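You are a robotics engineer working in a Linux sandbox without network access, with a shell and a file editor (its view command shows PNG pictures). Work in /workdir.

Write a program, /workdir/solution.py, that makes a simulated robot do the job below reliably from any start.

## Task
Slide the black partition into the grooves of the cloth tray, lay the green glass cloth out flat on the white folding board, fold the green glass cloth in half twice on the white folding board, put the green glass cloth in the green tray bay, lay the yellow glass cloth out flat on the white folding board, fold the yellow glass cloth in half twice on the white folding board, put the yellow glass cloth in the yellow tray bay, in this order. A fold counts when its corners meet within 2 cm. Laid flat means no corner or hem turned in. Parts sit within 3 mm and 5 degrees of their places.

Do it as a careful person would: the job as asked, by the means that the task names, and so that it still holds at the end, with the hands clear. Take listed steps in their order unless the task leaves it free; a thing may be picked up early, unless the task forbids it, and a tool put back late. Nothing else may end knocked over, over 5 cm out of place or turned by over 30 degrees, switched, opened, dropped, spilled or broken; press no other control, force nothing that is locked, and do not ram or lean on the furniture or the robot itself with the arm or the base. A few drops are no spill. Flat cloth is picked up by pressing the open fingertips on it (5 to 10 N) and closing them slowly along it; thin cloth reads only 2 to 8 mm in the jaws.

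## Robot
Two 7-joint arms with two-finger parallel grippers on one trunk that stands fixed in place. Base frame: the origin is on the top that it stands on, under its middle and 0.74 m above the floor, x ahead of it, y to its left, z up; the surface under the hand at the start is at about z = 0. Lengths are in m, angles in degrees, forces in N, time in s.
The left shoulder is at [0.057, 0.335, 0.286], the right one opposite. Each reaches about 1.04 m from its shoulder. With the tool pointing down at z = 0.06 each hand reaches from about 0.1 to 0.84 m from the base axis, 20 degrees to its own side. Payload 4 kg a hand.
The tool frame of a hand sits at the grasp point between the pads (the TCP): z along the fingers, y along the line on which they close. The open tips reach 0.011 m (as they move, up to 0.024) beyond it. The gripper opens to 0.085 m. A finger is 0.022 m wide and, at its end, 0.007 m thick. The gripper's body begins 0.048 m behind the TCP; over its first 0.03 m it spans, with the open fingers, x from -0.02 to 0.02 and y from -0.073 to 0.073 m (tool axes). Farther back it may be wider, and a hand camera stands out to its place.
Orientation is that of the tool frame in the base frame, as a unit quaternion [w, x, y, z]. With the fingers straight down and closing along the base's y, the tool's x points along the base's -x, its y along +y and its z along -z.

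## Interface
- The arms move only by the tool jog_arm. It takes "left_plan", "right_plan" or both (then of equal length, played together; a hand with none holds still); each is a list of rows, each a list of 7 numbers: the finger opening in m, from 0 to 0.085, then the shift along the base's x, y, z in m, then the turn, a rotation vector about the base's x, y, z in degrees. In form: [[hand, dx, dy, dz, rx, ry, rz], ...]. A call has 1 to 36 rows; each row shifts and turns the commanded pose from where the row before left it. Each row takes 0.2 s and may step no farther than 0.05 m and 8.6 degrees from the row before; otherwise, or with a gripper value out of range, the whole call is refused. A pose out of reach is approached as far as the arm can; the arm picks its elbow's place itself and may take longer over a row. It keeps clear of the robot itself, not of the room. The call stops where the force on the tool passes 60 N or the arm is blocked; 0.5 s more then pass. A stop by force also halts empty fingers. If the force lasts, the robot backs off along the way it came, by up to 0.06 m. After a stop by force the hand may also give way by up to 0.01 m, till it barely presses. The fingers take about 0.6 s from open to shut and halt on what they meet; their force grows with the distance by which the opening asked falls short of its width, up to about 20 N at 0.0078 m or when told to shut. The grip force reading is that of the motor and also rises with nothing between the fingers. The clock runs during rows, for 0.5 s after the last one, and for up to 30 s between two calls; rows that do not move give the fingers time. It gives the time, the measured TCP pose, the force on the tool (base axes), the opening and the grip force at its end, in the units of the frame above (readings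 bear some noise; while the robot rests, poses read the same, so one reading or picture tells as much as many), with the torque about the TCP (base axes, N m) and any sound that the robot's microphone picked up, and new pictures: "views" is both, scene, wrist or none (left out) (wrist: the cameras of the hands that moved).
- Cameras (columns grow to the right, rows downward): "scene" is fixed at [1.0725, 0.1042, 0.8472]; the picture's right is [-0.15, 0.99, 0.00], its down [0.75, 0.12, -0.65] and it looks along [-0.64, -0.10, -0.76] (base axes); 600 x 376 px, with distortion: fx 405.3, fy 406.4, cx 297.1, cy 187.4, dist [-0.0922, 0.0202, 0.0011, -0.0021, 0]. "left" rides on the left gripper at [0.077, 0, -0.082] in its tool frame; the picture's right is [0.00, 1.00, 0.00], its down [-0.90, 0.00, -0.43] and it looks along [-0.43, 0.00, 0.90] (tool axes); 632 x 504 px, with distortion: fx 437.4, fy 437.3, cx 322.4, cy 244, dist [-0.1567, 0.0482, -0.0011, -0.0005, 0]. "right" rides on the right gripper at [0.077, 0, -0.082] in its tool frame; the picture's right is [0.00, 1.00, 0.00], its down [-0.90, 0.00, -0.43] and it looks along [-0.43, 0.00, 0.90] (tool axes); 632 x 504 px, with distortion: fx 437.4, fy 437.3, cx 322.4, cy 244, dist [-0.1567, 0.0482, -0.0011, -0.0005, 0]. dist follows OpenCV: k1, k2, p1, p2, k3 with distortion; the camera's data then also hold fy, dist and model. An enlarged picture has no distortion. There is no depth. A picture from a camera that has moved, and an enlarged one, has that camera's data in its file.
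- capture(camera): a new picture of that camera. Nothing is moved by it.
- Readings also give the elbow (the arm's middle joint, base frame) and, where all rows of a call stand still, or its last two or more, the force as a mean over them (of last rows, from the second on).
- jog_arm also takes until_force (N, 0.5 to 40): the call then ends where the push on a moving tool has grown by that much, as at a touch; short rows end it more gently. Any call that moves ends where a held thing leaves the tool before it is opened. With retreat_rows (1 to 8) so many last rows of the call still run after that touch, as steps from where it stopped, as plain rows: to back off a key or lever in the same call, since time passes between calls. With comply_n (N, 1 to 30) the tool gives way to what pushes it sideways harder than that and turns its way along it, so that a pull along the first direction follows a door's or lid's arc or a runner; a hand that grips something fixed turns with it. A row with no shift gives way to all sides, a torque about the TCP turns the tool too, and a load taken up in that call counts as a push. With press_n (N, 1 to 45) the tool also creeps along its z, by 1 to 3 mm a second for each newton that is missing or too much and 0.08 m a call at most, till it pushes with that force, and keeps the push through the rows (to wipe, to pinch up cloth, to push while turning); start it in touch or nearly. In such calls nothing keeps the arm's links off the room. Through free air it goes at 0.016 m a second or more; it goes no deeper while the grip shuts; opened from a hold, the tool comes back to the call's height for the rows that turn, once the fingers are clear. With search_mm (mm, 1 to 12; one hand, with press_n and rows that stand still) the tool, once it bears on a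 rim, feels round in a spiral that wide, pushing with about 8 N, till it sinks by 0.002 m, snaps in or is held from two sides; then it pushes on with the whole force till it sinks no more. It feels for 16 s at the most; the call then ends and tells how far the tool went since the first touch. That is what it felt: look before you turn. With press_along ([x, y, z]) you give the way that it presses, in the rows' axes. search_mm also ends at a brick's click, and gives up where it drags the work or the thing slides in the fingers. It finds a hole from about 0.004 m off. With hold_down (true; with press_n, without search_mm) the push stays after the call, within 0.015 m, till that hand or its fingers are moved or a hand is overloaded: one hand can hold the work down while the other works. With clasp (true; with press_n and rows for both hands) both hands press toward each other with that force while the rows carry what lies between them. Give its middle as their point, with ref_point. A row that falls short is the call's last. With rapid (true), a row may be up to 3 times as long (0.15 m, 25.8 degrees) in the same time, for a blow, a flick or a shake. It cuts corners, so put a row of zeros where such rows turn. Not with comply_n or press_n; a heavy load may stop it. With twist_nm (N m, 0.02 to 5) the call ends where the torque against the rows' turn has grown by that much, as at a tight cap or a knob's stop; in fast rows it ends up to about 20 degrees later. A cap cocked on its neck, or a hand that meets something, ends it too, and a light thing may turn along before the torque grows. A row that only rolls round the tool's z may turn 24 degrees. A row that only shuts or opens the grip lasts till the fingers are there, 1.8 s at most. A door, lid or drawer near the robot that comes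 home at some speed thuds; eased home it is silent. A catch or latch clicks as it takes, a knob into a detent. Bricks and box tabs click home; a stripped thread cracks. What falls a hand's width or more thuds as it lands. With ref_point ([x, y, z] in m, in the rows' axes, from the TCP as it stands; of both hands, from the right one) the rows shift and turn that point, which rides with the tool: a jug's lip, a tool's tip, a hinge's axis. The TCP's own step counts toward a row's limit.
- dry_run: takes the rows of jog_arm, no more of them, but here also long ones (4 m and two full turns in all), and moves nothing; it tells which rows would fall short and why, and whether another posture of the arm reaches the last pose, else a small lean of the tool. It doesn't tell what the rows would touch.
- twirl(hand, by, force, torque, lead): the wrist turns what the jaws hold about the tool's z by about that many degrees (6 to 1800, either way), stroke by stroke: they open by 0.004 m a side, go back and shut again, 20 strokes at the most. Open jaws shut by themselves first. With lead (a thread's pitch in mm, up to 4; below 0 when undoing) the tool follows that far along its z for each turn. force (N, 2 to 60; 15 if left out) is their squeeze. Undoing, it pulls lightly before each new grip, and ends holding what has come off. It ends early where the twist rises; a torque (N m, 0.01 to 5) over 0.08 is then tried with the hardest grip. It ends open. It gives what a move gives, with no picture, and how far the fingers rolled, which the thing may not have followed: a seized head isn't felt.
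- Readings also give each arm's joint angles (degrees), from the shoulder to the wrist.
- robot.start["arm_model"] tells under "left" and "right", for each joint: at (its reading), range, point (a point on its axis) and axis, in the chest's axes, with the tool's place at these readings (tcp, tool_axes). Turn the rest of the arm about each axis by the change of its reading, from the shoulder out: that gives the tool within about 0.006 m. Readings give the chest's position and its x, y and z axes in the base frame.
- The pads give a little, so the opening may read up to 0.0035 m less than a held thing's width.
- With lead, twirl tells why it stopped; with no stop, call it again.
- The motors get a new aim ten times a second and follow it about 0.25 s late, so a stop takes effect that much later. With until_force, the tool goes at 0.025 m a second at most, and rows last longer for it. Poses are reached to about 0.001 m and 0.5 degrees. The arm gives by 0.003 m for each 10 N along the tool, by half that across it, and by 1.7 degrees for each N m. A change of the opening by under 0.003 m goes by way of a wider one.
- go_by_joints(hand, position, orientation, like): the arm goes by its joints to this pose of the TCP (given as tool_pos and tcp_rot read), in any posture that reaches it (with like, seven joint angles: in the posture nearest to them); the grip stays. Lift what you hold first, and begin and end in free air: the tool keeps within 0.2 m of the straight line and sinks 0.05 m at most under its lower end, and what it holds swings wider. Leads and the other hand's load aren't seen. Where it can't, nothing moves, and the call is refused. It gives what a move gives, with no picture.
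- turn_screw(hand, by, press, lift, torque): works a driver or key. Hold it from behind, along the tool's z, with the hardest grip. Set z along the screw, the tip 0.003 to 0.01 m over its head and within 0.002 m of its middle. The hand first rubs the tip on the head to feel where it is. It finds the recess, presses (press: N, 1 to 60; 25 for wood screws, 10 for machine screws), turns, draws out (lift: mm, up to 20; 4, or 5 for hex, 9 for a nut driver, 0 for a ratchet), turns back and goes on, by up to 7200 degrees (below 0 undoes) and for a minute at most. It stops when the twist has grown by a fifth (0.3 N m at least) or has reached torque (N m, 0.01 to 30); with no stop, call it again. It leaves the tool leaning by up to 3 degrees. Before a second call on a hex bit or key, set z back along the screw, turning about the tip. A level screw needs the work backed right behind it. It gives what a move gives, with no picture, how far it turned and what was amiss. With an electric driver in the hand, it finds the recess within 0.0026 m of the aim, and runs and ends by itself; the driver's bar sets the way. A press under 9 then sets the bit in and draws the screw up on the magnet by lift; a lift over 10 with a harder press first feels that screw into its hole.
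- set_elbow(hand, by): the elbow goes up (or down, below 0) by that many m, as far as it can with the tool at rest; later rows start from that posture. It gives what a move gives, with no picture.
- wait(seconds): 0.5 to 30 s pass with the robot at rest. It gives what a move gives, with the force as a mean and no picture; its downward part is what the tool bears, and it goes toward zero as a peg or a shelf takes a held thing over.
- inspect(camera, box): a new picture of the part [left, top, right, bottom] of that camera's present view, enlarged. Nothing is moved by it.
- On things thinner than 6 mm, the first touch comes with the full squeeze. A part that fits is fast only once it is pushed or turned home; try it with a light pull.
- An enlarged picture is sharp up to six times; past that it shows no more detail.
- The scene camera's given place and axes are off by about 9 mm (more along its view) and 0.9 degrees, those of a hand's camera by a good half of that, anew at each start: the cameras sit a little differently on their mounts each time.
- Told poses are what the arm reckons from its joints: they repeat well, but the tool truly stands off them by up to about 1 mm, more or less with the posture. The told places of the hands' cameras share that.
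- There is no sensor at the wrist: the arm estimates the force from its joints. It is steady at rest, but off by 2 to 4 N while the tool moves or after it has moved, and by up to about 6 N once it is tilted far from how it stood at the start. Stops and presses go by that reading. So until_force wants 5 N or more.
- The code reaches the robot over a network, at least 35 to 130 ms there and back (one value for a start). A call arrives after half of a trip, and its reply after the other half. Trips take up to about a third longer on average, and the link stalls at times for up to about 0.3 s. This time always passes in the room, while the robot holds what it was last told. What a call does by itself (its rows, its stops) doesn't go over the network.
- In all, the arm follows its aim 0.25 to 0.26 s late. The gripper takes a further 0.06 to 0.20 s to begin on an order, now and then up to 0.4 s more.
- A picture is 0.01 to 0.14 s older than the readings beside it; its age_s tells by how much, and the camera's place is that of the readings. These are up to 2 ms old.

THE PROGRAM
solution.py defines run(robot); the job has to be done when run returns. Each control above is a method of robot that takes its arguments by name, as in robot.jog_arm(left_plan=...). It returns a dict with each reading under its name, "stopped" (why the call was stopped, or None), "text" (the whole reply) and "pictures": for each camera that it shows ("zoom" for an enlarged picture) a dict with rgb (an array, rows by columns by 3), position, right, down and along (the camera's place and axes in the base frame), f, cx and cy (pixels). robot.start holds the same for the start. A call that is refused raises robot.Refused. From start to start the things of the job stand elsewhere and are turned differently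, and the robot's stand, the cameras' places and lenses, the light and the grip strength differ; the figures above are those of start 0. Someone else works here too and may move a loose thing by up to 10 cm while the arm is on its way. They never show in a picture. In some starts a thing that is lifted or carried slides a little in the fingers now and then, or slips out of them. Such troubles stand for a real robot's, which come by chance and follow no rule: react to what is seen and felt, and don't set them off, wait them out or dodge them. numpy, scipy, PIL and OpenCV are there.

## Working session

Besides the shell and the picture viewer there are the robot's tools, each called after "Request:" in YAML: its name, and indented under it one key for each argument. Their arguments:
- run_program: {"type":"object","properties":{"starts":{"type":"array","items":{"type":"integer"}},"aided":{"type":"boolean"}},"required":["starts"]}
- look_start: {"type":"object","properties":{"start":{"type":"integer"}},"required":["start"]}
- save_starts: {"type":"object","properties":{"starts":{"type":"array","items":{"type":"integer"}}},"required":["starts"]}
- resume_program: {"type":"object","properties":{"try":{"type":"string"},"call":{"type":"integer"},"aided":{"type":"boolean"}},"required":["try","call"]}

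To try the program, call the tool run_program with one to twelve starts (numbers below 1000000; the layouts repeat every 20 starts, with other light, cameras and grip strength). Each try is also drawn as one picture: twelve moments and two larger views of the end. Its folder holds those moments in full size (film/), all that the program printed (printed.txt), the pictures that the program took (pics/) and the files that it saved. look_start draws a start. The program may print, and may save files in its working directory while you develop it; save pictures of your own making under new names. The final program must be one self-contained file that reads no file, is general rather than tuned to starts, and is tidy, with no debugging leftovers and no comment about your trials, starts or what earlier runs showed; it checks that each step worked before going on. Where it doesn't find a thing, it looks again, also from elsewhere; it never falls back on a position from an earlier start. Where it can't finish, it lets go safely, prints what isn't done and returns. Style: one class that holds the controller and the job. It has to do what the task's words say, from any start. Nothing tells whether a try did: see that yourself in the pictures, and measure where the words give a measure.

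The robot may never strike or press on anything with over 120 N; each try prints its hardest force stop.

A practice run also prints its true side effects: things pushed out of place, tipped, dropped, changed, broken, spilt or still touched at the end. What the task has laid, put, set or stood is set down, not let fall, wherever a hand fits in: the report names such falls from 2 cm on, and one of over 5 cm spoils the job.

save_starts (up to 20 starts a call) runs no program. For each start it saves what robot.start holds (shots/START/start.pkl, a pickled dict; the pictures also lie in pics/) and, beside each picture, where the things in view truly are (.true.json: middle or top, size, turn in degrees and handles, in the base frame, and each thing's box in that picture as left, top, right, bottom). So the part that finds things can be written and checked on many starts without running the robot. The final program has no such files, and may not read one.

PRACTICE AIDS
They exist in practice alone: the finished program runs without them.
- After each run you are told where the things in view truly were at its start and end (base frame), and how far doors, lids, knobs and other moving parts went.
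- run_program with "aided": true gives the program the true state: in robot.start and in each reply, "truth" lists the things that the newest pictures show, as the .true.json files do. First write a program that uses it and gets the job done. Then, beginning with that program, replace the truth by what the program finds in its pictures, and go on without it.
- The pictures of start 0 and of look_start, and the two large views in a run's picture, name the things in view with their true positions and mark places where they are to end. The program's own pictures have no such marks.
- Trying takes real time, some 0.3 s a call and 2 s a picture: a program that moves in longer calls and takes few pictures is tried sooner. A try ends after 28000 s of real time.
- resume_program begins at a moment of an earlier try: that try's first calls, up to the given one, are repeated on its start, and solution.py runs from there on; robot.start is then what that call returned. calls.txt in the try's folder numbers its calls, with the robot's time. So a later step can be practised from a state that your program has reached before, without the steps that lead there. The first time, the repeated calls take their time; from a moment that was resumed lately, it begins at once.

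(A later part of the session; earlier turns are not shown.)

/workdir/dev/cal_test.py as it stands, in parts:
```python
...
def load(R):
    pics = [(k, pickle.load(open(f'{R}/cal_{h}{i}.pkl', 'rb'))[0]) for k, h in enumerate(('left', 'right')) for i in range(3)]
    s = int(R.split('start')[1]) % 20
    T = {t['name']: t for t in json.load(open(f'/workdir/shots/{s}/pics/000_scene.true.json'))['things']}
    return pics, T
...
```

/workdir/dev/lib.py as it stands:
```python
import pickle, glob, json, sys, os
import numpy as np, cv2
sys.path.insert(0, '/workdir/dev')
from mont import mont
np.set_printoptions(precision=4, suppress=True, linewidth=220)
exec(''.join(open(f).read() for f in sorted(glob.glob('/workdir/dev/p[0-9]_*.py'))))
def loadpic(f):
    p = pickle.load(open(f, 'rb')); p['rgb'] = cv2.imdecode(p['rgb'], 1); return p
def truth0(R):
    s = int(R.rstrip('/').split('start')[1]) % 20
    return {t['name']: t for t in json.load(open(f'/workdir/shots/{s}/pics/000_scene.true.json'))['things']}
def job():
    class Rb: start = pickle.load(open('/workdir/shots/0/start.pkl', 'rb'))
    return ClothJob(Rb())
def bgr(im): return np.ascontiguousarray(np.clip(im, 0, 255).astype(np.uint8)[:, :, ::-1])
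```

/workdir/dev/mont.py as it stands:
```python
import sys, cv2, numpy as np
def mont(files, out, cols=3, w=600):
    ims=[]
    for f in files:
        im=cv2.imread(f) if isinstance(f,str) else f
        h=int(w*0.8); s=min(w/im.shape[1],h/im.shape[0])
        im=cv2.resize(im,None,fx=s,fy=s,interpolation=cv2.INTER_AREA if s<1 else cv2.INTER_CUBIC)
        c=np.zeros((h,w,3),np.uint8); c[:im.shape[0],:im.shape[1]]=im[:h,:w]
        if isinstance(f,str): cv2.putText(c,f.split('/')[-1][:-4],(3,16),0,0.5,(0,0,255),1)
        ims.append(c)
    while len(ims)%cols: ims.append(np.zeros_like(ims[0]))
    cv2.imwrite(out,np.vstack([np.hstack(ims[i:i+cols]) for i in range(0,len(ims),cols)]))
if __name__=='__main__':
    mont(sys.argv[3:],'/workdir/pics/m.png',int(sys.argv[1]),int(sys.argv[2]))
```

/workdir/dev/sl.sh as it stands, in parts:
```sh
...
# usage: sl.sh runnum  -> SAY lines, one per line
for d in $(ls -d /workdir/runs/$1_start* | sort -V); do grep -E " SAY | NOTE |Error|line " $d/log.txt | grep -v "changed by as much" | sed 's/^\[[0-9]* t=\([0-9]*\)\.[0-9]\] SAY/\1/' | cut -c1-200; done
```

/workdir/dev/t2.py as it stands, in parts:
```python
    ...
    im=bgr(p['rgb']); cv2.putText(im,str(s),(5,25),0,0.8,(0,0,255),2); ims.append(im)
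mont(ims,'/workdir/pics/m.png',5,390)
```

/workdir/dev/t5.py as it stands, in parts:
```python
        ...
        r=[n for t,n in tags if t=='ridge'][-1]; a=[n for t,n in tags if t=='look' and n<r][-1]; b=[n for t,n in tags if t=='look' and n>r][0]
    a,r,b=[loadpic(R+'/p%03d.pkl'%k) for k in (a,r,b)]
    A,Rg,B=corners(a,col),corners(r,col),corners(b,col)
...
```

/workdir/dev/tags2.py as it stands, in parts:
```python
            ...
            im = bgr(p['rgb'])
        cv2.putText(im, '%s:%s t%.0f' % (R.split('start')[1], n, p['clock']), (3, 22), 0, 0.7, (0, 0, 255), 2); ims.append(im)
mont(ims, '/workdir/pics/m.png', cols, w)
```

```bash
cd /workdir/dev; for d in 200 201 202 204; do echo "== $d"; grep -E " SAY " /workdir/runs/048_start$d/log.txt | sed 's/^\[[0-9]* t=//; s/\] SAY//' | awk '/P flat/{on=1} on{print} /P bay/{on=0} / g 0\.[0-47-9]| y 0\.[0-47-9]/{if(n++>1){on=0;n=0}}' | cut -c1-190; done
```

```text
== 200
268.9 P flat 0:(-126 166 6) 1:(149 139 6) 2:(132 -136 9) 3:(-136 -109 6) |
268.9 diag -21.6
280.2 g 0.94/0.96 [276 269 276 266] [1 7 2 4] [0.9 0.7 0.7 1. ] in [-1, -1, -1, -2]
280.2 P square 0:(-111 163 6) 1:(160 149 6) 2:(136 -122 11) 3:(-131 -107 6) |
280.2 line [14.3 21. ] 85.7
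291.2 pinch l2.4 r2.4
292.4 P ridge 0:(-75 170 6) 1:(123 152 6) 2:(106 -123 8) 3:(-96 -108 6) | l(24 137 55)o2.4 r(4 -107 54)o2.4
292.4 mis l [1.4 3.7]
292.4 mis r [4.5 0.9]
295.1 P turned 0:(131 149 42) 1:(133 139 45) 2:(145 -131 48) 3:(131 -128 46) | l(129 124 165)o2.4 r(130 -124 164)o2.4
299.8 P laid 0:(122 151 6) 1:(117 144 8) 2:(117 -131 12) 3:(119 -131 6) | l(0 125 15)o2.4 r(-0 -125 16)o2.4
302.6 P released 0:(123 150 6) 1:(117 143 8) 2:(118 -130 13) 3:(119 -131 6) | l(-31 123 68)o22.4 r(-31 -124 68)o22.4
305.9 g 0.49/0.52
305.9 P strip 0:(123 150 6) 1:(117 143 8) 2:(118 -130 13) 3:(119 -131 6) |
305.9 fold1 [149 283] [[-6, -7, 2], [-1, 1, 7]]
305.9 line [122.    9.1] -0.3
321.5 pinch l2.4 r3.5
322.7 P ridge 0:(117 120 6) 1:(114 105 8) 2:(110 -96 11) 3:(109 -104 7) | l(113 8 56)o2.4 r(16 10 56)o3.5
322.7 mis l [-1.6  6.6]
328.5 P turned 0:(95 -84 6) 1:(109 -15 57) 2:(151 -17 47) 3:(143 -65 6) | l(131 -10 168)o2.4 r(131 -109 168)o3.5
333.6 P laid 0:(177 -104 6) 1:(116 -17 6) 2:(115 -16 8) 3:(160 -69 9) | l(-0 -10 17)o2.4 r(0 -110 19)o3.8
336.4 P released 0:(178 -104 6) 1:(114 -16 6) 2:(113 -16 8) 3:(159 -68 8) | l(-41 7 60)o22.4 r(-39 -126 63)o22.0
348.4 g 0.31/0.33
791.5 P flat 0:(122 -138 6) 1:(-152 -134 6) 2:(-153 137 6) 3:(123 130 7) |
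791.5 diag -8.9
802.6 g 0.99/1.0 [276 269 277 270] [3 1 3 4] [0.9 1.  0.9 1. ] in [-1, -1, -1, -1]
== 201
366.7 P flat 0:(-140 134 6) 1:(-135 -142 7) 2:(137 -138 10) 3:(139 130 6) |
366.7 diag -5.8
366.7 P square 0:(-140 134 6) 1:(-135 -142 7) 2:(137 -138 10) 3:(139 130 6) |
366.7 line [ 1.2 -4.1] 90.6
377.9 pinch l2.4 r2.4
379.0 P ridge 0:(-104 133 6) 1:(-99 -140 7) 2:(102 -136 9) 3:(94 132 6) | l(0 120 55)o2.4 r(2 -136 55)o2.4
379.0 mis l [10.7  5.2]
379.0 mis r [-1.3  1.5]
381.8 P turned 0:(114 146 43) 1:(118 -129 46) 2:(128 -129 47) 3:(118 137 50) | l(130 129 165)o2.4 r(130 -129 165)o2.4
386.5 P laid 0:(122 146 7) 1:(120 -133 6) 2:(117 -131 11) 3:(114 138 9) | l(-1 130 15)o2.4 r(0 -129 14)o2.4
389.6 P released 0:(122 146 7) 1:(120 -133 6) 2:(117 -131 11) 3:(114 138 9) | l(-31 130 67)o22.4 r(-30 -129 67)o21.7
398.6 g 0.49/0.52
605.0 P flat 0:(135 139 6) 1:(-139 125 6) 2:(-132 -145 6) 3:(139 -138 6) |
605.0 diag 6.5
605.0 P square 0:(135 139 6) 1:(-139 125 6) 2:(-132 -145 6) 3:(139 -138 6) |
605.0 line [ 0.9 -4.4] 90.9
615.8 pinch l2.4 r2.4
616.9 P ridge 0:(101 138 6) 1:(-101 128 6) 2:(-94 -144 6) 3:(102 -139 6) | l(-1 114 56)o2.4 r(3 -140 55)o2.4
616.9 mis l [-4.4 -4.5]
616.9 mis r [ 0.3 -0.3]
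619.7 P turned 0:(117 150 46) 1:(116 141 45) 2:(118 -127 49) 3:(120 -128 49) | l(130 129 164)o2.4 r(130 -129 166)o2.4
624.3 P laid 0:(118 151 7) 1:(120 145 6) 2:(119 -127 8) 3:(117 -129 9) | l(0 129 15)o2.4 r(0 -129 14)o2.4
627.0 P released 0:(118 151 7) 1:(120 145 6) 2:(119 -127 8) 3:(117 -129 9) | l(-30 129 68)o22.4 r(-30 -128 66)o22.4
635.0 g 0.50/0.52
635.0 P strip 0:(118 151 7) 1:(120 145 6) 2:(119 -127 8) 3:(117 -129 9) |
635.0 fold1 [146 289] [[-2, 6, 1], [-2, -2, 1]]
635.0 line [119.7  10.6] -0.2
654.9 pinch l3.5 r4.6
656.1 P ridge 0:(108 115 7) 1:(109 112 6) 2:(112 -92 6) 3:(113 -89 8) | l(108 10 55)o3.5 r(9 11 54)o3.8
656.1 mis l [ 1.7 -3.6]
662.0 P turned 0:(115 -20 46) 1:(123 -19 37) 2:(140 -8 41) 3:(137 -5 53) | l(131 -9 168)o3.5 r(130 -110 167)o3.8
666.8 P laid 0:(116 -14 6) 1:(127 -20 7) 2:(125 -13 11) 3:(116 -7 11) | l(-0 -9 18)o3.5 r(-1 -111 17)o3.8
669.8 P released 0:(117 -15 6) 1:(127 -20 7) 2:(126 -13 11) 3:(116 -7 11) | l(-42 8 59)o22.4 r(-39 -126 62)o22.0
679.9 g 0.25/0.27
== 202
414.5 P flat 0:(152 127 6) 1:(-116 130 8) 2:(-127 -148 6) 3:(144 -152 6) |
414.5 diag 7.6
426.2 g 1.00/1.0 [281 273 278 277] [3 2 2 3] [1.  0.7 0.7 0.9] in [-2, -2, -2, -3]
426.2 P square 0:(156 126 6) 1:(-119 130 12) 2:(-126 -147 7) 3:(148 -156 6) |
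426.2 line [ 15.9 -11.1] 88.6
437.4 pinch l2.5 r2.5
438.6 P ridge 0:(123 126 6) 1:(-78 127 10) 2:(-87 -150 8) 3:(115 -154 6) | l(19 108 57)o2.5 r(12 -148 55)o2.5
438.6 mis l [-4.8 -1.4]
438.6 mis r [ 4.7 -0.7]
441.1 P turned 0:(134 149 40) 1:(129 143 47) 2:(134 -132 47) 3:(137 -133 44) | l(130 129 164)o2.5 r(131 -129 165)o2.5
445.8 P laid 0:(121 151 8) 1:(118 147 6) 2:(120 -129 6) 3:(121 -131 8) | l(-0 130 16)o2.5 r(1 -128 14)o2.5
448.4 P released 0:(121 151 8) 1:(118 147 6) 2:(120 -129 6) 3:(121 -131 8) | l(-31 130 68)o22.4 r(-31 -129 66)o22.4
451.7 g 0.51/0.53
451.7 P strip 0:(121 151 8) 1:(118 147 6) 2:(120 -129 6) 3:(121 -131 8) |
451.7 fold1 [145 290] [[3, 4, 2], [1, -2, 2]]
451.7 line [123.8  10.7] 0.3
470.4 pinch l4.7 r5.5
471.6 P ridge 0:(118 107 7) 1:(112 106 6) 2:(120 -89 6) 3:(123 -88 7) | l(108 10 57)o4.4 r(8 10 56)o5.5
471.6 mis l [-0.8 -3.9]
477.4 P turned 0:(121 -18 42) 1:(129 -14 41) 2:(134 3 40) 3:(140 -1 51) | l(130 -9 168)o4.4 r(130 -111 167)o3.6
482.1 P laid 0:(120 -14 6) 1:(124 -13 8) 2:(127 -1 6) 3:(117 10 6) | l(1 -8 17)o4.0 r(0 -111 17)o3.6
485.1 P released 0:(120 -14 6) 1:(124 -13 8) 2:(127 -1 6) 3:(117 10 6) | l(-41 8 59)o22.0 r(-38 -126 62)o21.7
497.5 g 0.28/0.29
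497.5 fold2 [152 165] max 24 [[-2, -10, -1], [4, 3, -1], [-6, 14, -1], [2, -9, 1]]
497.5 P fold2 0:(120 -14 6) 1:(124 -13 8) 2:(127 -1 6) 3:(117 10 6) |
512.6 g 0.28/0.29
512.6 round [152 161] max 24 [[-9, 1, -1], [4, -5, -1], [15, 4, 0], [-8, -2, 1]]
512.6 P round 0:(121 -32 6) 1:(122 -35 8) 2:(134 -38 6) 3:(145 -29 7) |
528.3 pinch l3.6
528.3 P scooped 0:(124 -22 6) 1:(121 -28 7) 2:(130 -29 6) 3:(140 -20 9) | l(82 76 27)o3.6
533.0 P laid 0:(124 246 5) 1:(117 244 6) 2:(116 243 7) 3:(122 247 9) | l(80 362 18)o4.0
537.5 P bay 0:(124 245 5) 1:(117 243 6) 2:(116 242 7) 3:(122 246 9) | l(82 210 207)o85.1
735.1 P flat 0:(150 -120 6) 1:(112 151 9) 2:(-163 115 6) 3:(-125 -155 13) |
735.1 diag -0.6
735.1 P square 0:(150 -120 6) 1:(112 151 9) 2:(-163 115 6) 3:(-125 -155 13) |
735.1 line [-5.2 -2. ] 97.8
746.2 pinch l2.5 r2.5
747.3 P ridge 0:(113 -126 6) 1:(75 147 8) 2:(-124 119 6) 3:(-83 -150 11) | l(-23 129 56)o2.5 r(11 -123 55)o2.5
747.3 mis l [-1.5 -0.7]
747.3 mis r [ 1.4 -0.4]
750.5 P turned 0:(137 -146 46) 1:(138 130 46) 2:(118 134 46) 3:(115 -136 49) | l(130 129 166)o2.5 r(130 -129 165)o2.5
755.2 P laid 0:(117 -144 7) 1:(118 132 13) 2:(119 135 7) 3:(118 -140 6) | l(0 129 14)o2.5 r(0 -128 15)o2.5
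758.0 P released 0:(117 -145 8) 1:(118 132 13) 2:(119 135 7) 3:(117 -140 6) | l(-30 130 67)o22.4 r(-30 -128 67)o22.4
761.9 y 0.49/0.51
== 204
226.6 P flat 0:(-112 147 6) 1:(-117 -129 6) 2:(159 -134 6) 3:(165 138 6) |
226.6 diag -2.6
226.6 P square 0:(-112 147 6) 1:(-117 -129 6) 2:(159 -134 6) 3:(165 138 6) |
226.6 line [23.3  6.6] 88.8
241.3 pinch l2.3 r2.3
242.5 P ridge 0:(-77 135 6) 1:(-31 -138 6) 2:(120 -134 6) 3:(121 138 6) | l(26 127 55)o2.3 r(22 -129 56)o2.3
242.5 mis l [ 6.4 -5.3]
242.5 mis r [36.7  9. ]
253.2 g 0.79/0.8
269.3 pinch l3.2 r2.9
269.3 lay 1
287.0 g 0.98/1.0 [271 264 280 273] [4 1 4 4] [0.8 0.8 0.7 1. ] in [-4, -2, -2, -4]
287.0 P flat 0:(-132 144 10) 1:(-124 -134 6) 2:(151 -124 6) 3:(137 148 6) |
287.0 diag -5.5
287.0 P square 0:(-132 144 10) 1:(-124 -134 6) 2:(151 -124 6) 3:(137 148 6) |
287.0 line [7.9 9.9] 92.3
298.6 pinch l2.3 r2.3
300.0 P ridge 0:(-96 145 6) 1:(-87 -133 6) 2:(115 -124 6) 3:(97 146 6) | l(3 131 56)o2.3 r(13 -127 55)o2.3
300.0 mis l [4.4 6.5]
300.0 mis r [-1.3 -0.7]
303.2 P turned 0:(119 146 44) 1:(117 -130 45) 2:(133 -131 46) 3:(121 134 47) | l(130 131 165)o2.3 r(130 -130 165)o2.3
308.0 P laid 0:(120 147 6) 1:(121 -132 6) 2:(117 -131 8) 3:(114 138 8) | l(-0 131 14)o2.3 r(0 -131 14)o2.3
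311.8 P released 0:(120 148 6) 1:(120 -131 6) 2:(116 -130 8) 3:(114 139 8) | l(-31 131 67)o22.4 r(-31 -131 67)o22.4
315.3 g 0.49/0.51
315.3 P strip 0:(120 148 6) 1:(120 -131 6) 2:(116 -130 8) 3:(114 139 8) |
315.3 fold1 [144 287] [[-6, -9, 2], [-4, 1, 2]]
315.3 line [119.7   9.3] 0.1
336.3 pinch l2.3 r4.0
337.6 P ridge 0:(111 115 6) 1:(106 -106 6) 2:(104 -97 8) 3:(110 97 8) | l(105 9 56)o2.3 r(9 9 56)o4.0
337.6 mis l [-7.2  5.2]
343.6 P turned 0:(105 -123 8) 1:(131 -57 7) 2:(145 -15 45) 3:(112 -21 64) | l(130 -11 168)o2.0 r(130 -109 168)o3.6
348.6 P laid 0:(156 -131 6) 1:(164 -68 6) 2:(133 -34 6) 3:(101 -22 6) | l(0 -11 17)o2.0 r(-0 -109 17)o3.6
351.9 P released 0:(153 -133 6) 1:(161 -70 6) 2:(132 -35 6) 3:(99 -23 6) | l(-42 6 59)o22.0 r(-39 -126 61)o21.6
364.1 g 0.31/0.34
366.5 g 0.30/0.34
501.8 P flat 0:(-138 -139 6) 1:(141 -129 6) 2:(130 149 6) 3:(-142 133 8) |
501.8 diag 7.2
514.5 g 0.99/1.0 [278 274 277 278] [5 2 3 1] [1.  0.8 0.8 0.4] in [-5, -2, -1, -4]
```

```bash
cd /workdir/dev; for d in $(ls -d /workdir/runs/048_start* | sort -V); do echo "== ${d##*start}"; grep -E " SAY " $d/log.txt | sed 's/^\[[0-9]* t=//; s/\] SAY//' | awk '/P strip/{on=1} /P flat|fold2 |P square/{on=0} on{print} /P released/{on=0}' | grep -v "^[0-9.]* [gy] 0" | grep -v "line \|fold1" | cut -c1-150 | head -40; done
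```

```text
== 129
580.5 P strip 0:(124 145 6) 1:(121 -136 6) 2:(123 -134 9) 3:(115 142 8) |
601.0 pinch l2.5 r4.5
602.3 P ridge 0:(113 119 6) 1:(112 -107 6) 2:(126 -90 6) 3:(107 104 9) | l(107 6 59)o2.5 r(11 5 55)o4.5
602.3 mis l [ 5.1 -3. ]
609.2 P turned 0:(94 -62 6) 1:(135 -144 6) 2:(148 -3 49) 3:(128 -26 48) | l(130 -11 167)o2.5 r(130 -109 168)o4.0
614.9 P laid 0:(181 -78 6) 1:(172 -122 7) 2:(111 4 6) 3:(117 -20 6) | l(-0 -11 16)o2.5 r(2 -109 20)o4.0
619.2 P released 0:(181 -79 6) 1:(171 -122 6) 2:(113 3 6) 3:(117 -20 6) | l(-37 2 62)o22.5 r(-40 -126 59)o21.5
== 200
305.9 P strip 0:(123 150 6) 1:(117 143 8) 2:(118 -130 13) 3:(119 -131 6) |
321.5 pinch l2.4 r3.5
322.7 P ridge 0:(117 120 6) 1:(114 105 8) 2:(110 -96 11) 3:(109 -104 7) | l(113 8 56)o2.4 r(16 10 56)o3.5
322.7 mis l [-1.6  6.6]
328.5 P turned 0:(95 -84 6) 1:(109 -15 57) 2:(151 -17 47) 3:(143 -65 6) | l(131 -10 168)o2.4 r(131 -109 168)o3.5
333.6 P laid 0:(177 -104 6) 1:(116 -17 6) 2:(115 -16 8) 3:(160 -69 9) | l(-0 -10 17)o2.4 r(0 -110 19)o3.8
336.4 P released 0:(178 -104 6) 1:(114 -16 6) 2:(113 -16 8) 3:(159 -68 8) | l(-41 7 60)o22.4 r(-39 -126 63)o22.0
== 201
398.6 P strip 0:(122 146 7) 1:(120 -133 6) 2:(117 -131 11) 3:(114 138 9) |
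412.5 pinch l3.2 r11.9
413.6 P ridge 0:(120 118 8) 1:(109 -103 6) 2:(110 -92 13) 3:(118 92 8) | l(107 7 54)o3.2 r(12 7 55)o11.9
413.6 mis l [1.3 8.6]
419.4 P turned 0:(88 -71 6) 1:(160 -111 6) 2:(154 -14 54) 3:(122 -1 70) | l(130 -12 169)o3.2 r(130 -109 168)o11.5
424.4 P laid 0:(175 -71 6) 1:(167 -119 6) 2:(119 -14 8) 3:(96 4 11) | l(-0 -11 16)o3.2 r(0 -108 17)o11.9
427.1 P released 0:(175 -71 6) 1:(167 -119 6) 2:(119 -15 9) 3:(96 5 10) | l(-42 6 58)o22.4 r(-39 -123 61)o22.0
635.0 P strip 0:(118 151 7) 1:(120 145 6) 2:(119 -127 8) 3:(117 -129 9) |
654.9 pinch l3.5 r4.6
656.1 P ridge 0:(108 115 7) 1:(109 112 6) 2:(112 -92 6) 3:(113 -89 8) | l(108 10 55)o3.5 r(9 11 54)o3.8
656.1 mis l [ 1.7 -3.6]
662.0 P turned 0:(115 -20 46) 1:(123 -19 37) 2:(140 -8 41) 3:(137 -5 53) | l(131 -9 168)o3.5 r(130 -110 167)o3.8
666.8 P laid 0:(116 -14 6) 1:(127 -20 7) 2:(125 -13 11) 3:(116 -7 11) | l(-0 -9 18)o3.5 r(-1 -111 17)o3.8
669.8 P released 0:(117 -15 6) 1:(127 -20 7) 2:(126 -13 11) 3:(116 -7 11) | l(-42 8 59)o22.4 r(-39 -126 62)o22.0
== 202
451.7 P strip 0:(121 151 8) 1:(118 147 6) 2:(120 -129 6) 3:(121 -131 8) |
470.4 pinch l4.7 r5.5
471.6 P ridge 0:(118 107 7) 1:(112 106 6) 2:(120 -89 6) 3:(123 -88 7) | l(108 10 57)o4.4 r(8 10 56)o5.5
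471.6 mis l [-0.8 -3.9]
477.4 P turned 0:(121 -18 42) 1:(129 -14 41) 2:(134 3 40) 3:(140 -1 51) | l(130 -9 168)o4.4 r(130 -111 167)o3.6
482.1 P laid 0:(120 -14 6) 1:(124 -13 8) 2:(127 -1 6) 3:(117 10 6) | l(1 -8 17)o4.0 r(0 -111 17)o3.6
485.1 P released 0:(120 -14 6) 1:(124 -13 8) 2:(127 -1 6) 3:(117 10 6) | l(-41 8 59)o22.0 r(-38 -126 62)o21.7
761.9 P strip 0:(117 -145 8) 1:(118 132 13) 2:(119 135 7) 3:(117 -140 6) |
776.0 pinch l3.2 r2.5
777.2 P ridge 0:(124 -104 8) 1:(118 91 9) 2:(115 96 6) 3:(123 -102 6) | l(106 -5 57)o3.2 r(8 -4 56)o2.5
777.2 mis l [ 0.9 -9.4]
783.0 P turned 0:(159 -4 52) 1:(117 -6 58) 2:(124 -19 44) 3:(144 -16 47) | l(130 -9 169)o3.2 r(130 -110 168)o2.5
787.9 P laid 0:(121 -0 10) 1:(103 7 6) 2:(123 -6 6) 3:(121 -10 8) | l(-0 -10 16)o3.2 r(-0 -112 17)o2.5
791.0 P released 0:(121 -1 10) 1:(103 7 6) 2:(123 -6 6) 3:(121 -10 8) | l(-41 6 58)o22.0 r(-39 -126 62)o22.4
== 203
480.4 P strip 0:(119 147 10) 1:(117 -126 19) 2:(118 -132 6) 3:(116 139 6) |
480.4 MISS l85.1 r22.4
480.4 P ridge 0:(119 147 10) 1:(117 -126 19) 2:(118 -132 6) 3:(116 139 6) |
482.2 P strip 0:(119 147 10) 1:(117 -126 19) 2:(118 -132 6) 3:(116 139 6) |
482.2 MISS l85.1 r22.4
482.2 P ridge 0:(119 147 10) 1:(117 -126 19) 2:(118 -132 6) 3:(116 139 6) |
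483.9 P strip 0:(119 147 10) 1:(117 -126 19) 2:(118 -132 6) 3:(116 139 6) |
483.9 MISS l85.1 r22.4
483.9 P ridge 0:(119 147 10) 1:(117 -126 19) 2:(118 -132 6) 3:(116 139 6) |
485.8 P strip 0:(119 147 10) 1:(117 -126 19) 2:(118 -132 6) 3:(116 139 6) |
485.8 MISS l85.1 r22.4
485.8 P ridge 0:(119 147 10) 1:(117 -126 19) 2:(118 -132 6) 3:(116 139 6) |
506.4 pinch l2.3 r2.0
506.4 lay -1
535.3 pinch l2.6
548.2 tail d319 m0.63 a89 [102 108]
548.2 join [127  41]
560.0 pinch r2.3
584.7 apex? [(306, np.float64(0.1)), (305, np.float64(0.1)), (64, np.float64(0.1))]
609.5 pinch l2.3
619.9 tail d288 m0.47 a93 [ 15 123]
619.9 join [ 65 -66]
635.0 pinch r5.0
650.2 apex? [(14, np.float64(0.4)), (203, np.float64(0.2)), (247, np.float64(0.2)), (53, np.float64(0.1)), (45, np.float64(0.1))]
669.8 pinch l2.6
680.6 tail d276 m0.73 a79 [51 48]
702.2 pinch r2.6
715.7 tail d335 m0.51 a73 [72 48]
734.9 pinch l2.6
748.6 tail d328 m0.81 a87 [45 81]
748.6 NOJOIN [117  -8]
769.1 pinch l2.3
782.1 tail d241 m0.77 a84 [147  39]
800.7 CAP
== 204
315.3 P strip 0:(120 148 6) 1:(120 -131 6) 2:(116 -130 8) 3:(114 139 8) |
336.3 pinch l2.3 r4.0
337.6 P ridge 0:(111 115 6) 1:(106 -106 6) 2:(104 -97 8) 3:(110 97 8) | l(105 9 56)o2.3 r(9 9 56)o4.0
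337.6 mis l [-7.2  5.2]
343.6 P turned 0:(105 -123 8) 1:(131 -57 7) 2:(145 -15 45) 3:(112 -21 64) | l(130 -11 168)o2.0 r(130 -109 168)o3.6
348.6 P laid 0:(156 -131 6) 1:(164 -68 6) 2:(133 -34 6) 3:(101 -22 6) | l(0 -11 17)o2.0 r(-0 -109 17)o3.6
351.9 P released 0:(153 -133 6) 1:(161 -70 6) 2:(132 -35 6) 3:(99 -23 6) | l(-42 6 59)o22.0 r(-39 -126 61)o21.6
546.4 P strip 0:(120 -155 8) 1:(114 -149 10) 2:(117 125 8) 3:(119 128 6) |
567.5 pinch l5.6 r3.2
568.7 P ridge 0:(127 -110 8) 1:(121 -102 9) 2:(122 71 7) 3:(119 85 6) | l(104 -12 55)o5.6 r(6 -12 56)o3.2
568.7 mis l [ 0.2 -7.2]
575.2 P turned 0:(147 -1 40) 1:(144 -1 55) 2:(118 -12 51) 3:(118 -4 44) | l(130 -10 168)o4.0 r(130 -111 168)o3.2
580.3 P laid 0:(123 -2 11) 1:(108 4 10) 2:(115 -10 6) 3:(121 -2 7) | l(1 -10 18)o4.0 r(1 -111 18)o3.2
583.7 P released 0:(123 -1 11) 1:(108 4 10) 2:(115 -10 6) 3:(121 -2 7) | l(-41 7 60)o22.0 r(-39 -126 62)o22.0
== 205
425.2 P strip 0:(119 147 6) 1:(121 143 6) 2:(119 -131 6) 3:(116 -131 8) |
438.5 pinch l4.8 r4.8
439.7 P ridge 0:(109 109 6) 1:(111 106 6) 2:(112 -93 6) 3:(111 -88 8) | l(102 8 55)o4.8 r(6 8 55)o4.8
439.7 mis l [-0.6 -4. ]
446.3 P turned 0:(114 -9 50) 1:(121 -14 43) 2:(131 -15 42) 3:(135 -5 52) | l(130 -11 168)o4.3 r(129 -109 167)o4.0
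451.3 P laid 0:(116 -2 7) 1:(123 -7 8) 2:(124 -12 9) 3:(118 -5 10) | l(1 -11 16)o4.3 r(1 -108 18)o4.0
454.6 P released 0:(115 -6 6) 1:(123 -11 8) 2:(123 -16 9) 3:(119 -12 10) | l(-24 -2 71)o22.3 r(-39 -125 62)o22.1
== 206
== 207
434.7 P strip 0:(124 145 8) 1:(122 -134 6) 2:(121 -130 10) 3:(113 142 8) |
454.5 pinch l2.3 r3.6
455.6 P ridge 0:(101 117 6) 1:(115 -102 6) 2:(120 -88 9) 3:(94 108 9) | l(109 5 55)o2.3 r(14 6 57)o3.6
455.6 mis l [  1.4 -14.4]
461.5 P turned 0:(100 -82 6) 1:(124 -73 6) 2:(135 -12 48) 3:(111 -32 52) | l(130 -12 167)o2.0 r(130 -109 167)o3.2
466.3 P laid 0:(168 -90 6) 1:(166 -89 8) 2:(112 -4 8) 3:(112 -16 6) | l(0 -10 17)o2.0 r(0 -108 19)o4.4
469.0 P released 0:(169 -89 6) 1:(167 -87 8) 2:(111 -4 8) 3:(111 -16 6) | l(-41 6 61)o22.0 r(-38 -123 62)o22.4
731.5 P strip 0:(122 145 10) 1:(119 145 6) 2:(120 -132 6) 3:(118 -131 9) |
747.0 pinch l3.2 r8.5
748.1 P ridge 0:(117 108 8) 1:(114 107 6) 2:(112 -97 6) 3:(112 -92 8) | l(106 8 55)o3.2 r(7 9 56)o8.5
748.1 mis l [-5.5 -0.6]
753.9 P turned 0:(103 4 65) 1:(122 -11 45) 2:(137 -13 55) 3:(143 -7 62) | l(130 -10 168)o2.9 r(129 -111 168)o7.5
758.9 P laid 0:(109 5 9) 1:(122 -7 7) 2:(116 -14 9) 3:(117 -7 11) | l(1 -8 18)o2.9 r(1 -110 17)o8.1
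761.6 P released 0:(110 3 9) 1:(123 -8 7) 2:(116 -15 9) 3:(117 -9 11) | l(-40 8 60)o22.0 r(-38 -125 61)o22.0
== 208
445.4 P strip 0:(117 147 8) 1:(119 -130 7) 2:(119 -129 6) 3:(116 144 6) |
467.7 pinch l2.3 r3.9
468.9 P ridge 0:(103 115 7) 1:(119 -93 9) 2:(115 -104 6) 3:(105 110 6) | l(107 8 55)o2.3 r(8 6 54)o3.9
468.9 mis l [-6.5 -9.3]
474.6 P turned 0:(113 -14 48) 1:(144 -14 53) 2:(145 -51 6) 3:(115 -52 21) | l(130 -9 168)o2.3 r(130 -111 168)o3.9
479.4 P laid 0:(121 -17 6) 1:(118 -5 6) 2:(166 -68 6) 3:(151 -61 6) | l(0 -8 16)o2.3 r(1 -111 18)o3.9
482.3 P released 0:(121 -17 6) 1:(118 -5 6) 2:(166 -68 6) 3:(151 -61 6) | l(-41 9 60)o22.3 r(-38 -126 62)o22.1
751.3 P strip 0:(120 -144 7) 1:(120 134 14) 2:(124 134 8) 3:(116 -143 6) |
772.0 pinch l6.9 r3.7
773.2 P ridge 0:(121 -110 7) 1:(113 95 13) 2:(116 95 7) 3:(118 -104 6) | l(109 -5 54)o6.9 r(10 -4 57)o3.7
773.2 mis l [-5.4 -7.7]
778.9 P turned 0:(129 4 46) 1:(91 -8 62) 2:(115 -13 41) 3:(123 -5 44) | l(130 -9 168)o6.4 r(131 -110 167)o3.7
783.7 P laid 0:(123 3 11) 1:(116 -6 6) 2:(127 -19 7) 3:(126 -9 6) | l(-0 -9 16)o6.0 r(1 -110 18)o3.7
786.7 P released 0:(123 3 11) 1:(116 -6 6) 2:(127 -19 7) 3:(126 -9 6) | l(-40 7 59)o22.1 r(-38 -126 62)o21.6
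== 211
221.9 P strip 0:(120 -144 8) 1:(119 -142 6) 2:(119 132 6) 3:(119 136 8) |
235.9 pinch l4.8 r8.0
237.1 P ridge 0:(116 -105 7) 1:(112 -106 6) 2:(113 88 6) 3:(114 89 8) | l(105 -7 59)o4.8 r(7 -8 56)o8.0
237.1 mis l [-3.2 -1.5]
243.1 P turned 0:(132 -9 46) 1:(132 -11 41) 2:(123 -11 47) 3:(123 -7 55) | l(131 -10 168)o4.4 r(129 -110 167)o7.6
248.2 P laid 0:(119 1 9) 1:(125 -5 8) 2:(115 -12 7) 3:(114 -6 6) | l(1 -10 17)o4.4 r(1 -109 21)o4.0
252.5 P released 0:(119 1 8) 1:(125 -6 8) 2:(114 -13 8) 3:(114 -8 6) | l(-41 8 58)o22.4 r(-40 -126 62)o21.6
591.0 P strip 0:(119 -137 19) 1:(117 136 12) 2:(122 135 6) 3:(114 -136 15) |
606.4 pinch l4.4 r3.6
607.6 P ridge 0:(107 -98 17) 1:(118 94 13) 2:(123 95 6) 3:(103 -97 14) | l(109 -4 57)o4.4 r(14 -6 57)o3.6
607.6 mis l [ 2.3 22.3]
613.5 P turned 0:(145 -17 48) 1:(112 -6 54) 2:(118 -2 44) 3:(142 -20 53) | l(131 -12 167)o4.0 r(130 -108 167)o3.2
618.4 P laid 0:(116 -12 19) 1:(112 -2 6) 2:(118 -0 8) 3:(117 -20 18) | l(1 -11 17)o4.0 r(0 -108 19)o3.2
621.4 P released 0:(116 -13 19) 1:(112 -2 6) 2:(118 -1 8) 3:(117 -21 18) | l(-41 5 59)o22.0 r(-40 -124 62)o22.4
== 216
761.2 P strip 0:(120 -151 6) 1:(112 -145 22) 2:(121 130 9) 3:(119 131 6) |
779.7 pinch l5.9 r3.5
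780.9 P ridge 0:(121 -116 6) 1:(114 -109 20) 2:(131 76 8) 3:(124 89 6) | l(110 -8 57)o5.9 r(11 -8 56)o3.5
780.9 mis l [-10.    1.7]
787.7 P turned 0:(130 9 40) 1:(152 3 58) 2:(119 -8 47) 3:(126 -5 43) | l(129 -10 169)o3.8 r(130 -111 167)o3.5
793.0 P laid 0:(126 7 6) 1:(110 7 18) 2:(116 -5 6) 3:(121 -6 8) | l(1 -9 18)o4.6 r(0 -111 17)o3.5
796.7 P released 0:(124 9 7) 1:(108 9 18) 2:(113 -3 6) 3:(120 -4 7) | l(-25 -2 70)o22.0 r(-38 -126 62)o22.4
```

```bash
cd /workdir; python3 -c "
import json
t=json.load(open('shots/0/pics/000_scene.true.json'))
for x in t['things']: print(x)
print([k for k in t])
"; ls runs/048_start211; cat runs/048_start211/printed.txt | tail
```

```text
{'name': 'partition', 'centre': [0.32, 0.13, 0.03], 'size': [0.19, 0.003, 0.06], 'yaw': 90.0, 'tilt': 0, 'foot_top_z': [0.0, 0.06], 'box': [321, 169, 393, 192]}
{'name': 'green glass cloth', 'centre': [0.607, -0.248, 0.016], 'corners': [[0.526, -0.239, 0.001], [0.597, -0.372, 0.004], [0.715, -0.244, 0.001], [0.619, -0.149, 0.002]], 'top_z': 0.058, 'own_corners': [[0.598, -0.269, 0.001], [0.715, -0.244, 0.001], [0.599, -0.246, 0.003], [0.593, -0.234, 0.003]], 'lies_open': 0.36, 'box': [142, 231, 230, 303]}
{'name': 'white folding board', 'top': [0.535, 0.105, 0.005], 'size': [0.356, 0.346], 'yaw': 90.0}
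{'name': 'green tray bay', 'top': [0.614, 0.415, 0.004], 'size': [0.188, 0.182], 'yaw': 90.0}
{'name': 'yellow glass cloth', 'centre': [0.311, -0.198, 0.014], 'corners': [[0.23, -0.135, 0.001], [0.24, -0.27, 0.009], [0.328, -0.278, 0.018], [0.407, -0.156, 0.023]], 'top_z': 0.053, 'own_corners': [[0.235, -0.152, 0.003], [0.354, -0.139, 0.001], [0.225, -0.219, 0.001], [0.23, -0.135, 0.001]], 'lies_open': 0.29, 'box': [210, 146, 267, 201]}
{'name': 'yellow tray bay', 'top': [0.426, 0.415, 0.004], 'size': [0.188, 0.182], 'yaw': 90.0}
{'name': 'cloth tray', 'centre': [0.52, 0.415, 0.018], 'size': [0.2, 0.38, 0.036], 'yaw': 90.0, 'tilt': 0, 'foot_top_z': [0.0, 0.036], 'box': [421, 188, 535, 347]}
['time_s', 'things']
calls.txt
film
film.png
log.txt
p001.pkl
p002.pkl
p003.pkl
p004.pkl
p005.pkl
p006.pkl
p007.pkl
p008.pkl
p009.pkl
p010.pkl
p011.pkl
p012.pkl
p013.pkl
p014.pkl
p015.pkl
p016.pkl
p017.pkl
p018.pkl
p019.pkl
p020.pkl
p021.pkl
p022.pkl
p023.pkl
p024.pkl
p025.pkl
p026.pkl
p027.pkl
p028.pkl
p029.pkl
p030.pkl
p031.pkl
p032.pkl
p033.pkl
p034.pkl
p035.pkl
p036.pkl
p037.pkl
p038.pkl
p039.pkl
p040.pkl
p041.pkl
p042.pkl
p043.pkl
p044.pkl
p045.pkl
p046.pkl
p047.pkl
p048.pkl
p049.pkl
p050.pkl
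p051.pkl
p052.pkl
p053.pkl
p054.pkl
p055.pkl
p056.pkl
p057.pkl
p058.pkl
p059.pkl
p060.pkl
p061.pkl
p062.pkl
p063.pkl
p064.pkl
p065.pkl
p066.pkl
p067.pkl
p068.pkl
p069.pkl
p070.pkl
p071.pkl
p072.pkl
p073.pkl
p074.pkl
p075.pkl
p076.pkl
p077.pkl
p078.pkl
p079.pkl
p080.pkl
p081.pkl
p082.pkl
p083.pkl
p084.pkl
p085.pkl
p086.pkl
p087.pkl
p088.pkl
p089.pkl
p090.pkl
p091.pkl
p092.pkl
p093.pkl
p094.pkl
p095.pkl
p096.pkl
p097.pkl
p098.pkl
p099.pkl
p100.pkl
p101.pkl
p102.pkl
p103.pkl
p104.pkl
p105.pkl
p106.pkl
p107.pkl
p108.pkl
p109.pkl
p110.pkl
p111.pkl
p112.pkl
p113.pkl
p114.pkl
p115.pkl
p116.pkl
p117.pkl
p118.pkl
p119.pkl
p120.pkl
p121.pkl
p122.pkl
p123.pkl
p124.pkl
p125.pkl
p126.pkl
p127.pkl
p128.pkl
p129.pkl
p130.pkl
p131.pkl
p132.pkl
p133.pkl
p134.pkl
p135.pkl
p136.pkl
p137.pkl
p138.pkl
p139.pkl
p140.pkl
p141.pkl
p142.pkl
p143.pkl
p144.pkl
p145.pkl
p146.pkl
p147.pkl
p148.pkl
p149.pkl
p150.pkl
p151.pkl
p152.pkl
p153.pkl
p154.pkl
p155.pkl
p156.pkl
p157.pkl
p158.pkl
p159.pkl
pics
printed.txt
solution.py
The partition is fitted and both cloths lie folded in their bays.
```

```bash
cd /workdir/dev; cat > pics_at.py <<'E'
"""usage: pics_at.py cols width run:tags:t0:t1 ..."""
from lib import *
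ims=[]
for a in sys.argv[3:]:
    R,tags,t0,t1=a.split(':'); R='/workdir/runs/'+R.replace('_','_start')
    for l in open(R+'/log.txt'):
        if ' TAG ' not in l: continue
        name,n=l.split()[-2:]; t=float(l.split('t=')[1].split(']')[0])
        if name in tags.split(',') and float(t0)<=t<=float(t1):
            p=loadpic(R+'/p%03d.pkl'%int(n)); im=bgr(p['rgb'])
            cv2.putText(im,'%s:%s t%.0f'%(R.split('start')[1],n,p['clock']),(3,22),0,0.7,(0,0,255),2); ims.append(im)
mont(ims,'/workdir/pics/m.png',int(sys.argv[1]),int(sys.argv[2]))
E
python3 pics_at.py 4 480 048_200:hung,hover,ridge:305:337 048_204:hung,hover,ridge:315:352
```

```text
(no output)
```

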